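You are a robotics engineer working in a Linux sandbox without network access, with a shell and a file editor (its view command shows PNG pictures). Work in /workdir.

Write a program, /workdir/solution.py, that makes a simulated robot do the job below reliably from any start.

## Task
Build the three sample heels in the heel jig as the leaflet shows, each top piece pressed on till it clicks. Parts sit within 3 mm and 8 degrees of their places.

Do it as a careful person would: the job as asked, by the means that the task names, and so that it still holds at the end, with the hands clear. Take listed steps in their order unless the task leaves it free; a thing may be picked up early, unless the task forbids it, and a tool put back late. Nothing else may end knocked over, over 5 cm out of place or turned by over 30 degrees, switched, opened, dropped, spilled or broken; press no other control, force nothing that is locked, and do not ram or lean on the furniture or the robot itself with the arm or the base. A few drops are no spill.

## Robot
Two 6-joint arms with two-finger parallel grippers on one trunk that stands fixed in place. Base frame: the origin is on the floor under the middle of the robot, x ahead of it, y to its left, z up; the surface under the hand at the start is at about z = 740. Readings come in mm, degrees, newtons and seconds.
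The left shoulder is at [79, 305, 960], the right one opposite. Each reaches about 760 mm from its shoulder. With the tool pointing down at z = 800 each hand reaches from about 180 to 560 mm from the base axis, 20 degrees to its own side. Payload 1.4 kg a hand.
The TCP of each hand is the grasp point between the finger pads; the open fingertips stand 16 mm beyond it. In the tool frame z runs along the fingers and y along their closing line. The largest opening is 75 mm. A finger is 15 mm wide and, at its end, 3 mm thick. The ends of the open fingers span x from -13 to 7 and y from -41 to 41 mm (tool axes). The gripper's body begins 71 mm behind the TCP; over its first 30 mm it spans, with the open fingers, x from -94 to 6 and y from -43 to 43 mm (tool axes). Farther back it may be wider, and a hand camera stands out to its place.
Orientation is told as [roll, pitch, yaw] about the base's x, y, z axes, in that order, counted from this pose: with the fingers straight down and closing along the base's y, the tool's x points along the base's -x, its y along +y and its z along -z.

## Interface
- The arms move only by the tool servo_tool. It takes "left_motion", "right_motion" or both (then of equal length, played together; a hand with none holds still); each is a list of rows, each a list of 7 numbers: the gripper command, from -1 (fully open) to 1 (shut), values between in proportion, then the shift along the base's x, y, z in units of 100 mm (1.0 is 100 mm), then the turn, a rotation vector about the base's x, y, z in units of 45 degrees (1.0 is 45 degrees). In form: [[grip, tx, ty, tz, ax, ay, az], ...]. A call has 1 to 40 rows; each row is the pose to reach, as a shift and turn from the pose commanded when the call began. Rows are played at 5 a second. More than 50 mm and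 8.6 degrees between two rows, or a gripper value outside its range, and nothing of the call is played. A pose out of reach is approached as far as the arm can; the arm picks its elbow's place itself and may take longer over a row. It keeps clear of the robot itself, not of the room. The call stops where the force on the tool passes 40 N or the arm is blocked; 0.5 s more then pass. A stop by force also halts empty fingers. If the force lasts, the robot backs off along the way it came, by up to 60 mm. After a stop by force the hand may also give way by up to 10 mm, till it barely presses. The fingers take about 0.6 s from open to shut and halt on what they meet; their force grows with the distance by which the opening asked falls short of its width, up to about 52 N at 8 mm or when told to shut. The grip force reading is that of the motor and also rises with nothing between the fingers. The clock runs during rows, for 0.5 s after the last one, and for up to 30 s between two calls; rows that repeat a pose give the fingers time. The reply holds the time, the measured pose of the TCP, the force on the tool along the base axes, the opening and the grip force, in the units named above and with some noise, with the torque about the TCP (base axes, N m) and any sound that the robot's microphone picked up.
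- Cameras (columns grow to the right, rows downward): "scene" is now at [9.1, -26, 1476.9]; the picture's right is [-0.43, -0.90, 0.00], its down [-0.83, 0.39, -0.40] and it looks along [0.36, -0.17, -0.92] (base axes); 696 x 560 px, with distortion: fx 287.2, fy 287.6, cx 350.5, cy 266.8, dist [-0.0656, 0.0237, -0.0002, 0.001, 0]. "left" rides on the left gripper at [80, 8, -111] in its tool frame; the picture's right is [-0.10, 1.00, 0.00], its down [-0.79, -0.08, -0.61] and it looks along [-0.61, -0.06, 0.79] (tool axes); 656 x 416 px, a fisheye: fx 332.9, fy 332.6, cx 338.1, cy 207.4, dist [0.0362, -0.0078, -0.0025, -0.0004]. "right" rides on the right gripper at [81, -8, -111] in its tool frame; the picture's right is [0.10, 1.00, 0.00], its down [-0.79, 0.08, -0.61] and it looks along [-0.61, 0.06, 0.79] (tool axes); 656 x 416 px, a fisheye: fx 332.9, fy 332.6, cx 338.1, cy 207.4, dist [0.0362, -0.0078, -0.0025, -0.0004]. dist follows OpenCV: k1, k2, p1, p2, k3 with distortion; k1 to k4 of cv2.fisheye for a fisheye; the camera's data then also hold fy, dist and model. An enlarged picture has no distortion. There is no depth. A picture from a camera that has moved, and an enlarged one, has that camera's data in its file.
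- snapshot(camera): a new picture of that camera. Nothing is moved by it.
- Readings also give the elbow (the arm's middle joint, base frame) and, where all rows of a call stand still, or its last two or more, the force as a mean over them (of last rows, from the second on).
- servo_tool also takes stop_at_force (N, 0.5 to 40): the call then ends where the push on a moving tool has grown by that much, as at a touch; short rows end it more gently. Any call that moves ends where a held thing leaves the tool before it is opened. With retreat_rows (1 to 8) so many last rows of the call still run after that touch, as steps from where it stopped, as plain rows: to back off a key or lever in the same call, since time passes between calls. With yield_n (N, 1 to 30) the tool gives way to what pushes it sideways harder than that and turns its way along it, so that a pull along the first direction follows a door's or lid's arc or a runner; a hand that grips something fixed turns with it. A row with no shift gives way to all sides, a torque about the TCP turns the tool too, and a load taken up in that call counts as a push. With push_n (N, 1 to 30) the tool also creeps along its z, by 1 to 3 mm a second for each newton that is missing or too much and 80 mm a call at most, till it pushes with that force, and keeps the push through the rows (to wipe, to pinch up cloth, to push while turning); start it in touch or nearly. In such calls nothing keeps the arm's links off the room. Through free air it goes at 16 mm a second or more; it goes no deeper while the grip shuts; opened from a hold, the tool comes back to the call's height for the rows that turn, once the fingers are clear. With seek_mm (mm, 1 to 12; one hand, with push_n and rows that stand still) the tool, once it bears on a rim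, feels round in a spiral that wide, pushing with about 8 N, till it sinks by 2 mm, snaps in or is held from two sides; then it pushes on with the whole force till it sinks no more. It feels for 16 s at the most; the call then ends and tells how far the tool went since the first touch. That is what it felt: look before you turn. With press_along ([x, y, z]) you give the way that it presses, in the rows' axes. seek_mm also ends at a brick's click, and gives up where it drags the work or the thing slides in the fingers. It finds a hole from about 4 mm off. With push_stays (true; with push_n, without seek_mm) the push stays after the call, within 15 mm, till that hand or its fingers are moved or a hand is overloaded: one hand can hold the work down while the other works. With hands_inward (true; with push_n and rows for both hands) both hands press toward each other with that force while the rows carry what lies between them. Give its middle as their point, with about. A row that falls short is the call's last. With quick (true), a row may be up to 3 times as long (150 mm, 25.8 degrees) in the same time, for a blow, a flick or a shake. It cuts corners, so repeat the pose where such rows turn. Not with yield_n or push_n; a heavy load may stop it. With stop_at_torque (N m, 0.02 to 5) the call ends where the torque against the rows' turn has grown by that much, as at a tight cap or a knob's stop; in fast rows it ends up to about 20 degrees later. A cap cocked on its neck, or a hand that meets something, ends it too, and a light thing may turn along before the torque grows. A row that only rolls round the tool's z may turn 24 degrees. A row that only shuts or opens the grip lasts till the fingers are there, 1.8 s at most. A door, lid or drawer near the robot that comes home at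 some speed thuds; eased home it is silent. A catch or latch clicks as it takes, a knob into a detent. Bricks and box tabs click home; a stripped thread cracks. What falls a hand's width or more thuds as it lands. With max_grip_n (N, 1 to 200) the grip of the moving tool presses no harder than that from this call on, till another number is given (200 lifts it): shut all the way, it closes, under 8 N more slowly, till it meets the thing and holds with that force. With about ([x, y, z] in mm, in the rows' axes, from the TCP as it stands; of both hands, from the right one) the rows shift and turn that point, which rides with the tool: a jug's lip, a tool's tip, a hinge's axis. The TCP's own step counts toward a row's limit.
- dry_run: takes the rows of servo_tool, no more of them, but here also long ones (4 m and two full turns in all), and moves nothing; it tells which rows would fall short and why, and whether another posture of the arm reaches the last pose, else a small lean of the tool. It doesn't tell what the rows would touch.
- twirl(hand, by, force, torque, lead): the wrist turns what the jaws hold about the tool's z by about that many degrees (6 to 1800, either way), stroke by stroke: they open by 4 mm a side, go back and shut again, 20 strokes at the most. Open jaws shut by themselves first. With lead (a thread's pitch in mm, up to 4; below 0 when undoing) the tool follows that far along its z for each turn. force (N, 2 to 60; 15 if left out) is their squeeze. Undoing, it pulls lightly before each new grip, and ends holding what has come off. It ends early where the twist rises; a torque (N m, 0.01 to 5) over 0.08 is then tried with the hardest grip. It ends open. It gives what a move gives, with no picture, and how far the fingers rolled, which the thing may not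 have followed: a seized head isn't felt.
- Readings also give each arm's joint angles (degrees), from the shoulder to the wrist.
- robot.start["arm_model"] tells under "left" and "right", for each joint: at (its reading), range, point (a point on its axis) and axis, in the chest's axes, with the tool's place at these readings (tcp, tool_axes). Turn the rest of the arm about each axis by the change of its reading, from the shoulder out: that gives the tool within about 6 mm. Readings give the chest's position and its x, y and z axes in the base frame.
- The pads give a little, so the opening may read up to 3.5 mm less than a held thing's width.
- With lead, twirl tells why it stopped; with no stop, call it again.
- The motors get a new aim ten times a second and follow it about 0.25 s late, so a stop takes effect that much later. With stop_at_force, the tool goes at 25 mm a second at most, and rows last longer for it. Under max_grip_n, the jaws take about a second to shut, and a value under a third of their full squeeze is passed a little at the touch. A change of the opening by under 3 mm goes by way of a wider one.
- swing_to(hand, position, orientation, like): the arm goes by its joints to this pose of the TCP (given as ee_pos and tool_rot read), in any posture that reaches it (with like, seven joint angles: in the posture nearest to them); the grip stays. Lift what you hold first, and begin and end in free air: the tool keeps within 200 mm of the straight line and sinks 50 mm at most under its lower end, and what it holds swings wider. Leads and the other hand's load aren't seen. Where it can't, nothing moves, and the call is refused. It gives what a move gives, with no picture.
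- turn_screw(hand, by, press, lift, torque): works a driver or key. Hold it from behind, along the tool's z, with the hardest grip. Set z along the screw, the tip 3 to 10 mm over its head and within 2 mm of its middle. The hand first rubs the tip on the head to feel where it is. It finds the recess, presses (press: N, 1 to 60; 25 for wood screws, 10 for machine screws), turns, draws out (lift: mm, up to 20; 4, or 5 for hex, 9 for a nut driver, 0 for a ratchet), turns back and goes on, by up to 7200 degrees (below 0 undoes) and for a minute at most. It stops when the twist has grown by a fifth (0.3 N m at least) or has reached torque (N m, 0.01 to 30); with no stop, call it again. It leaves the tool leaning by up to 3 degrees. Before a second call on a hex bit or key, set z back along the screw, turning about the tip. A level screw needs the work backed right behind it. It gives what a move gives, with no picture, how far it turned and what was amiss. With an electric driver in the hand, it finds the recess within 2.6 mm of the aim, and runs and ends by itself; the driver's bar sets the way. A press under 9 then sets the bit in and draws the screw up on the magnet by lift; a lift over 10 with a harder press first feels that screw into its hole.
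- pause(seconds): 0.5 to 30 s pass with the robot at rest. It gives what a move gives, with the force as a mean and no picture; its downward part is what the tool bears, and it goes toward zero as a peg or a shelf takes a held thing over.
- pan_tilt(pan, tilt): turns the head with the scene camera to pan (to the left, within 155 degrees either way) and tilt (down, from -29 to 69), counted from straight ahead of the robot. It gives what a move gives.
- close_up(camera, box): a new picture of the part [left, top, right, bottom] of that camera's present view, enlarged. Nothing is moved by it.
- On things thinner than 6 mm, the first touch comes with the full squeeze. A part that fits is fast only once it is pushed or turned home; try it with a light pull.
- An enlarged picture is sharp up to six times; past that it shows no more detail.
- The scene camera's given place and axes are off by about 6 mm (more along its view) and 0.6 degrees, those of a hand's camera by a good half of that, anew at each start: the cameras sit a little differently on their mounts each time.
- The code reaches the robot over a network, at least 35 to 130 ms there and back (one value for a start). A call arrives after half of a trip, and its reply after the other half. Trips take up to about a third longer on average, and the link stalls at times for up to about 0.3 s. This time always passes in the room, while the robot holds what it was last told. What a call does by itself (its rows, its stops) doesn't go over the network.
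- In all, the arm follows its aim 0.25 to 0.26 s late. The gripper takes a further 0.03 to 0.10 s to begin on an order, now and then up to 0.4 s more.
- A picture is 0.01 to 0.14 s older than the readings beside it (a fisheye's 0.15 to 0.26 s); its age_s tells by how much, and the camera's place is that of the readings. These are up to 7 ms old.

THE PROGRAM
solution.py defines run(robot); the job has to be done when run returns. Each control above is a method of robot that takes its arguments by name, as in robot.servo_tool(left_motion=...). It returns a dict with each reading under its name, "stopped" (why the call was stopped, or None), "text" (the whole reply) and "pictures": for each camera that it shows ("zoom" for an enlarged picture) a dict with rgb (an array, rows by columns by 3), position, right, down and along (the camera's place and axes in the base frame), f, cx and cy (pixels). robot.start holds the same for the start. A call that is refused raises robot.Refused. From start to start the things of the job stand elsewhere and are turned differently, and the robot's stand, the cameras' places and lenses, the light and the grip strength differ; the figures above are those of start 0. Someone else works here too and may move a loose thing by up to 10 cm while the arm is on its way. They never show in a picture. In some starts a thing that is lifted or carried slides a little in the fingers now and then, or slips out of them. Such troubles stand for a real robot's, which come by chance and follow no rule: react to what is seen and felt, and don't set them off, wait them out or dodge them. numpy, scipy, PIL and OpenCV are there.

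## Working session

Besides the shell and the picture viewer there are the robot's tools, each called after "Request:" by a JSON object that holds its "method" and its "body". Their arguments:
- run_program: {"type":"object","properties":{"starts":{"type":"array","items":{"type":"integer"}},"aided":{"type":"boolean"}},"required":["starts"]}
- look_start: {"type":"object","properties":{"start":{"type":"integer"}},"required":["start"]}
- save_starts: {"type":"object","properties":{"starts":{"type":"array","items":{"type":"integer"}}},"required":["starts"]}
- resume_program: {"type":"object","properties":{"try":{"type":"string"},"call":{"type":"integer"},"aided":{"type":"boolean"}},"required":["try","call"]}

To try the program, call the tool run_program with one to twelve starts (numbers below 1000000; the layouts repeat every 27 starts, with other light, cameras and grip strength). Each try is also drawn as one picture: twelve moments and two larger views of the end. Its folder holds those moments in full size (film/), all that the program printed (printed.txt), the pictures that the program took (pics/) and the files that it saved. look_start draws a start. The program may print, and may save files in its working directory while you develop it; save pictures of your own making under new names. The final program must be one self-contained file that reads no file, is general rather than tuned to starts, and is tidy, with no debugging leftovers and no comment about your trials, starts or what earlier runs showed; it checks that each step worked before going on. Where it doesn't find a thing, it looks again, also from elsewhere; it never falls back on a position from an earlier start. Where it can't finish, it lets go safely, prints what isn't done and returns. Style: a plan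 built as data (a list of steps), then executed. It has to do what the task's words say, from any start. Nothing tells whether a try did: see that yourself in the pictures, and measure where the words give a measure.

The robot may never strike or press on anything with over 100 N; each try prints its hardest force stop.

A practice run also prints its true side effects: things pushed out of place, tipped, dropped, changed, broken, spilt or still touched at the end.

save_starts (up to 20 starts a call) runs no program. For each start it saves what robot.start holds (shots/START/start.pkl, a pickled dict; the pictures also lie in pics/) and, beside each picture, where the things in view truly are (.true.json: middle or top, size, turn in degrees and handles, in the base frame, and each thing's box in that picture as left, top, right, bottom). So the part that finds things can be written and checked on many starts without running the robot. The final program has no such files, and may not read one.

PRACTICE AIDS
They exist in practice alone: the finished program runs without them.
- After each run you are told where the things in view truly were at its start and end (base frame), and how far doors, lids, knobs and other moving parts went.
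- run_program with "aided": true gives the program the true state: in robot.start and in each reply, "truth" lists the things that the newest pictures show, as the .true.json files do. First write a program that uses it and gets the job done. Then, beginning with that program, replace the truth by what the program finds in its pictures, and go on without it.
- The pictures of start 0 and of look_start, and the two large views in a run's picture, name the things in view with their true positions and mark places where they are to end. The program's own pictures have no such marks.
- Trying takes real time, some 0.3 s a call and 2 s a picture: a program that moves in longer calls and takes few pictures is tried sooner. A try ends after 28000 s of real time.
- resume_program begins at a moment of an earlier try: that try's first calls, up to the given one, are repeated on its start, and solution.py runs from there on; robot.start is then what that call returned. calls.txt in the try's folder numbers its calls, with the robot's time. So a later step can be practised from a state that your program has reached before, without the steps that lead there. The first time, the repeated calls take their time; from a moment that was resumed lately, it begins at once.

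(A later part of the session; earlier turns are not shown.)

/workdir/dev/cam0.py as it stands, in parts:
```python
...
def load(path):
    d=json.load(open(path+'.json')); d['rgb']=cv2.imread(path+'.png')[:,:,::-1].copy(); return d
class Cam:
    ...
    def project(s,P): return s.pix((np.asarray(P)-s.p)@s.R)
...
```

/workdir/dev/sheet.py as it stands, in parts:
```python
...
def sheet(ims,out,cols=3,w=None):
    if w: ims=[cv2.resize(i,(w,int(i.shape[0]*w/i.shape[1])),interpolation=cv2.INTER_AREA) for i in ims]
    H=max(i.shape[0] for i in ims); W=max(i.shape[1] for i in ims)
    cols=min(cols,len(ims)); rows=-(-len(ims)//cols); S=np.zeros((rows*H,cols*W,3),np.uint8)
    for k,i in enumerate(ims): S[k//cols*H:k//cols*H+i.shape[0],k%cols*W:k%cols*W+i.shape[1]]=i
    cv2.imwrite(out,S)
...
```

Request:
{"method": "run_program", "body": {"starts": [1,19]}}

```text
start 1: the program ran to its end; ended at 6 s after 10 calls; force stops 0; side effects: none; picture: runs/007_start1/film.png
truly, at the start (base frame, mm): low heel seat middle [634.0, 84.0, 758.0], turned -7.0 degrees; large lift middle [647.0, 538.0, 744.0], turned -56.0 degrees; middling lift middle [627.0, 300.0, 744.0], turned -5.0 degrees; medium heel seat middle [369.0, 221.0, 762.0], turned -157.0 degrees; large lift middle [535.0, -107.0, 744.0], turned 134.0 degrees; middling lift middle [652.0, 394.0, 744.0], turned -113.0 degrees; small lift middle [435.0, 319.0, 744.0], turned -46.0 degrees; high heel seat middle [302.0, -178.0, 766.0], turned -5.0 degrees; large lift middle [342.0, 322.0, 744.0], turned 115.0 degrees; middling lift middle [525.0, -245.0, 744.0], turned -37.0 degrees; small lift middle [623.0, -10.0, 744.0], turned 8.0 degrees; tiny lift middle [405.0, 496.0, 744.0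], turned 137.0 degrees; top piece middle [420.0, -96.0, 744.0], turned -96.0 degrees; top piece middle [369.0, 10.0, 744.0], turned 12.0 degrees; top piece middle [395.0, 121.0, 744.0], turned -46.0 degrees
truly, at the end (base frame, mm): low heel seat middle [634.0, 84.0, 758.0], turned -7.0 degrees; large lift middle [647.0, 538.0, 744.0], turned -56.0 degrees; middling lift middle [627.0, 300.0, 744.0], turned -5.0 degrees; medium heel seat middle [369.0, 221.0, 762.0], turned -157.0 degrees; large lift middle [535.0, -107.0, 744.0], turned 134.0 degrees; middling lift middle [652.0, 394.0, 744.0], turned -113.0 degrees; small lift middle [435.0, 319.0, 744.0], turned -46.0 degrees; high heel seat middle [302.0, -178.0, 766.0], turned -5.0 degrees; large lift middle [342.0, 322.0, 744.0], turned 115.0 degrees; middling lift middle [525.0, -245.0, 744.0], turned -37.0 degrees; small lift middle [623.0, -10.0, 744.0], turned 8.0 degrees; tiny lift middle [405.0, 496.0, 744.0], turned 137.0 degrees; top piece middle [420.0, -96.0, 744.0], turned -96.0 degrees; top piece middle [369.0, 10.0, 744.0], turned 12.0 degrees; top piece middle [395.0, 121.0, 744.0], turned -46.0 degrees
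1.7 [150.4, 521.4, 899.8] [0.6, 0.3, 60.1] None
3.6 [150.5, -522.0, 900.2] [-0.3, 0.1, -59.9] None

start 19: the program ran to its end; ended at 6 s after 10 calls; force stops 0; side effects: none; picture: runs/007_start19/film.png
truly, at the start (base frame, mm): low heel seat middle [347.0, 302.0, 758.0], turned -179.0 degrees; large lift middle [234.0, 506.0, 744.0], turned 57.0 degrees; middling lift middle [234.0, 291.0, 744.0], turned 32.0 degrees; medium heel seat middle [448.0, -298.0, 762.0], turned 127.0 degrees; large lift middle [253.0, -295.0, 744.0], turned -21.0 degrees; middling lift middle [365.0, 422.0, 744.0], turned -23.0 degrees; small lift middle [309.0, 92.0, 744.0], turned -44.0 degrees; high heel seat middle [581.0, -277.0, 766.0], turned 159.0 degrees; large lift middle [537.0, 6.0, 744.0], turned -67.0 degrees; middling lift middle [226.0, -106.0, 744.0], turned 70.0 degrees; small lift middle [366.0, -178.0, 744.0], turned 31.0 degrees; tiny lift middle [485.0, 326.0, 744.0], turned 161.0 degrees; top piece middle [561.0, -128.0, 744.0], turned 27.0 degrees; top piece middle [304.0, 15.0, 744.0], turned -75.0 degrees; top piece middle [555.0, 191.0, 744.0], turned -11.0 degrees; leaflet middle [726.0, 17.0, 873.0], turned -91.0 degrees
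truly, at the end (base frame, mm): low heel seat middle [347.0, 302.0, 758.0], turned -179.0 degrees; large lift middle [234.0, 506.0, 744.0], turned 57.0 degrees; middling lift middle [234.0, 291.0, 744.0], turned 32.0 degrees; medium heel seat middle [448.0, -298.0, 762.0], turned 127.0 degrees; large lift middle [253.0, -295.0, 744.0], turned -21.0 degrees; middling lift middle [365.0, 422.0, 744.0], turned -23.0 degrees; small lift middle [309.0, 92.0, 744.0], turned -44.0 degrees; high heel seat middle [581.0, -277.0, 766.0], turned 159.0 degrees; large lift middle [537.0, 6.0, 744.0], turned -67.0 degrees; middling lift middle [226.0, -106.0, 744.0], turned 70.0 degrees; small lift middle [366.0, -178.0, 744.0], turned 31.0 degrees; tiny lift middle [485.0, 326.0, 744.0], turned 161.0 degrees; top piece middle [561.0, -128.0, 744.0], turned 27.0 degrees; top piece middle [304.0, 15.0, 744.0], turned -75.0 degrees; top piece middle [555.0, 191.0, 744.0], turned -11.0 degrees
1.2 [150.3, 522.1, 899.7] [0.3, 0.3, 59.1] None
3.1 [151.5, -521.8, 899.3] [-0.4, 0.3, -59.9] None
```

```bash
cd /workdir/dev; python3 - <<'E'
from cam0 import *; from sheet import sheet
ims=[]
for s in (1,19):
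    L=pickle.load(open(f'../runs/007_start{s}/log.pkl','rb'))
    print([(z['rgb'].shape,round(z['f'])) for z in L['zooms']])
    c=Cam(L['raw']); ims+=[c.img[:,:,::-1].copy(),L['zooms'][4]['rgb'][:,:,::-1].copy(),L['zooms'][0]['rgb'][:,:,::-1].copy()]
sheet(ims,'/tmp/s.png',3,640)
E
```

```text
[((562, 696, 3), 890), ((562, 696, 3), 935), ((562, 696, 3), 887), ((562, 696, 3), 1064), ((562, 696, 3), 1124), ((562, 696, 3), 1062)]
[((562, 696, 3), 888), ((562, 696, 3), 933), ((562, 696, 3), 887), ((562, 696, 3), 1064), ((562, 696, 3), 1124), ((562, 696, 3), 1062)]
```

View /tmp/s.png

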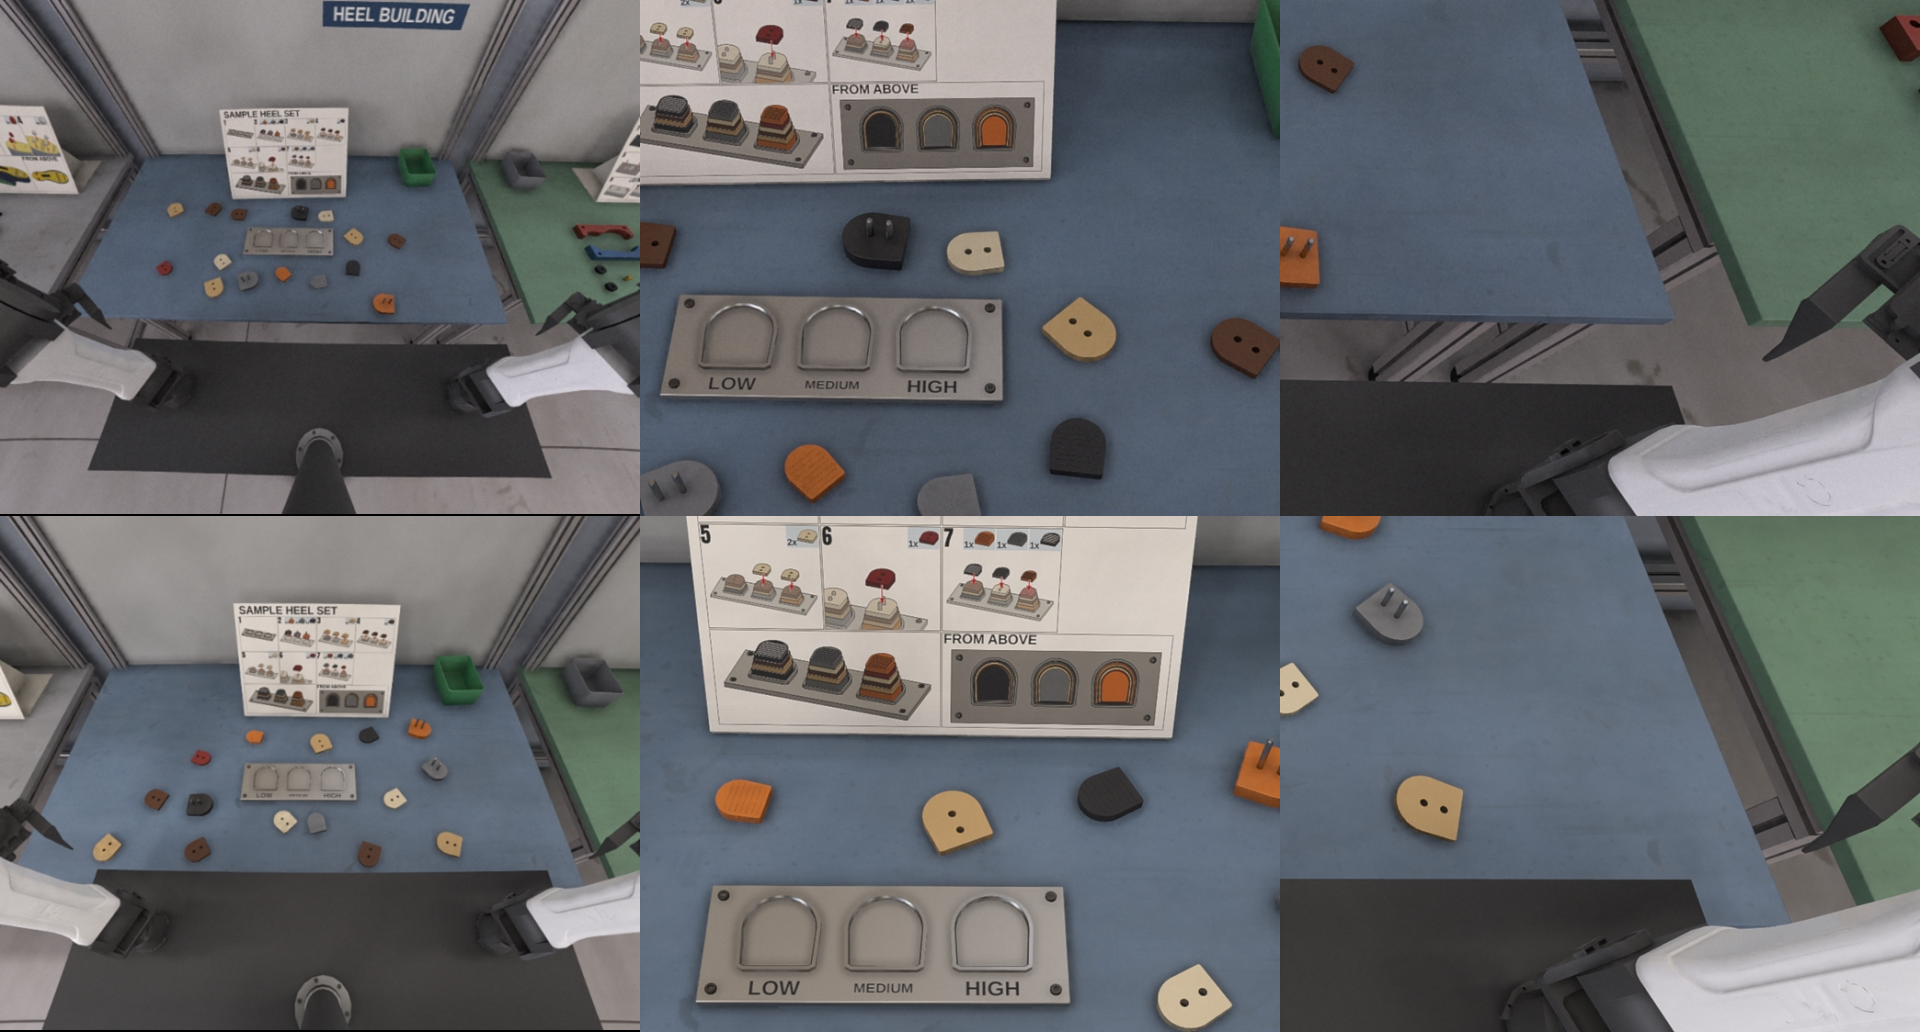

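View /workdir/runs/007_start19/film.png

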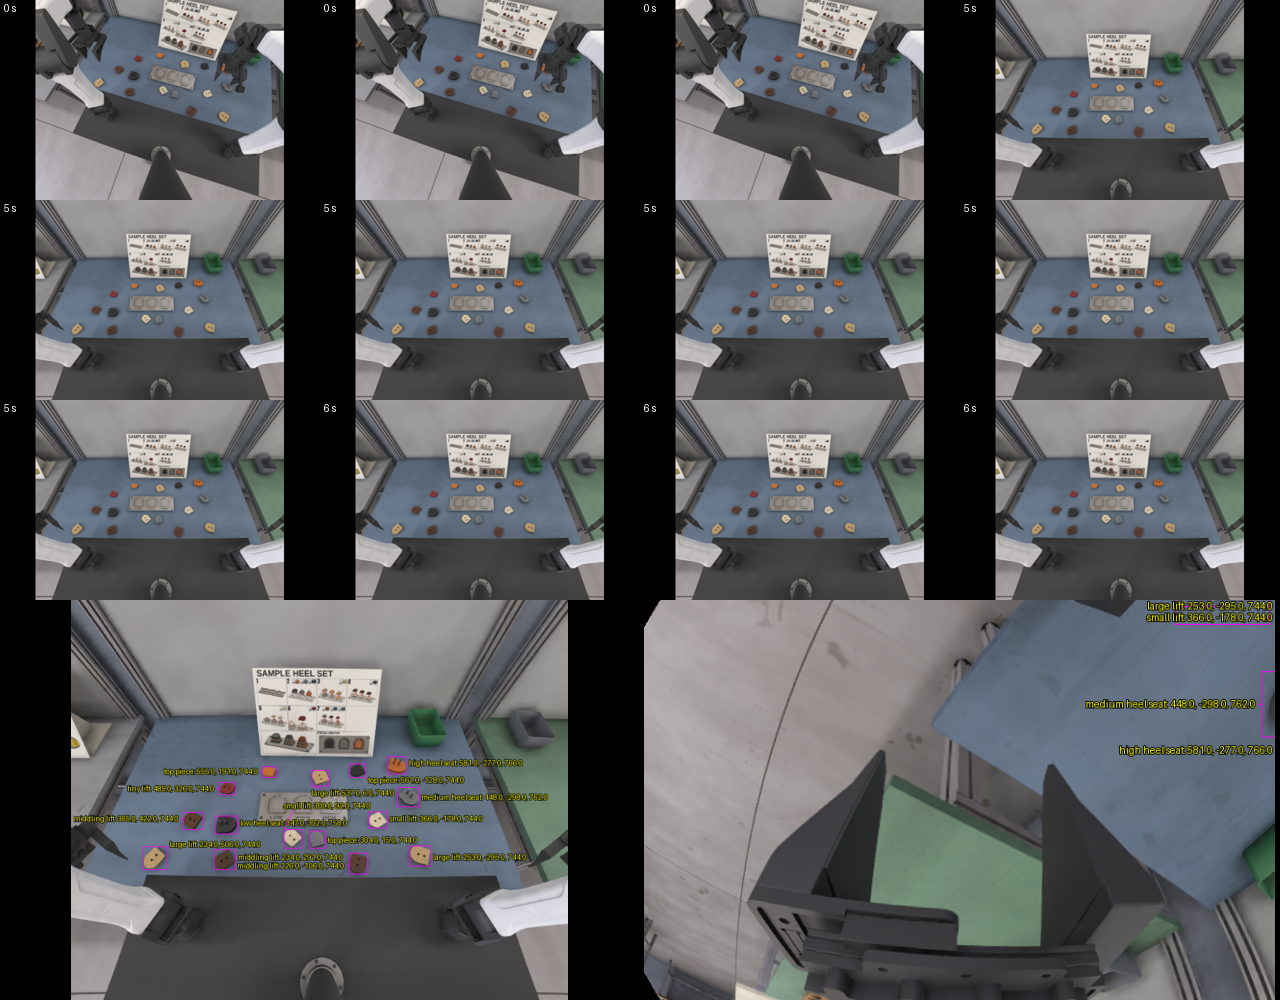

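```bash
cd /workdir/dev; ls ../runs/007_start19/film; python3 - <<'E'
from cam0 import *
L=pickle.load(open('../runs/007_start19/log.pkl','rb'))
c=Cam(L['raw']); print(c.p)
from scipy.optimize import least_squares
k=696/640
for name,uv in dict(fl=(98*k,(870-516)*k),fr=(548*k,(872-516)*k),basel=(145*k,(930-516)*k),baser=(500*k,(930-516)*k),pole=(323*k,(1000-516)*k)).items():
    print(name,[least_squares(lambda x:c.project(np.array([*x,z]))-uv,[100,0]).x.round().tolist() for z in(740,860,890,919)])
E
```

```text
00_0s.png
01_0s.png
02_0s.png
03_5s.png
04_5s.png
05_5s.png
06_5s.png
07_5s.png
08_5s.png
09_6s.png
10_6s.png
11_6s.png
[2.600e+01 1.000e-01 1.487e+03]
fl [[196.0, 521.0], [169.0, 437.0], [162.0, 416.0], [155.0, 396.0]]
fr [[193.0, -520.0], [166.0, -436.0], [159.0, -416.0], [153.0, -395.0]]
basel [[74.0, 375.0], [66.0, 314.0], [64.0, 299.0], [62.0, 285.0]]
baser [[75.0, -374.0], [67.0, -314.0], [65.0, -299.0], [63.0, -284.0]]
pole [[-43.0, -1.0], [-32.0, -1.0], [-29.0, -1.0], [-26.0, -1.0]]
```

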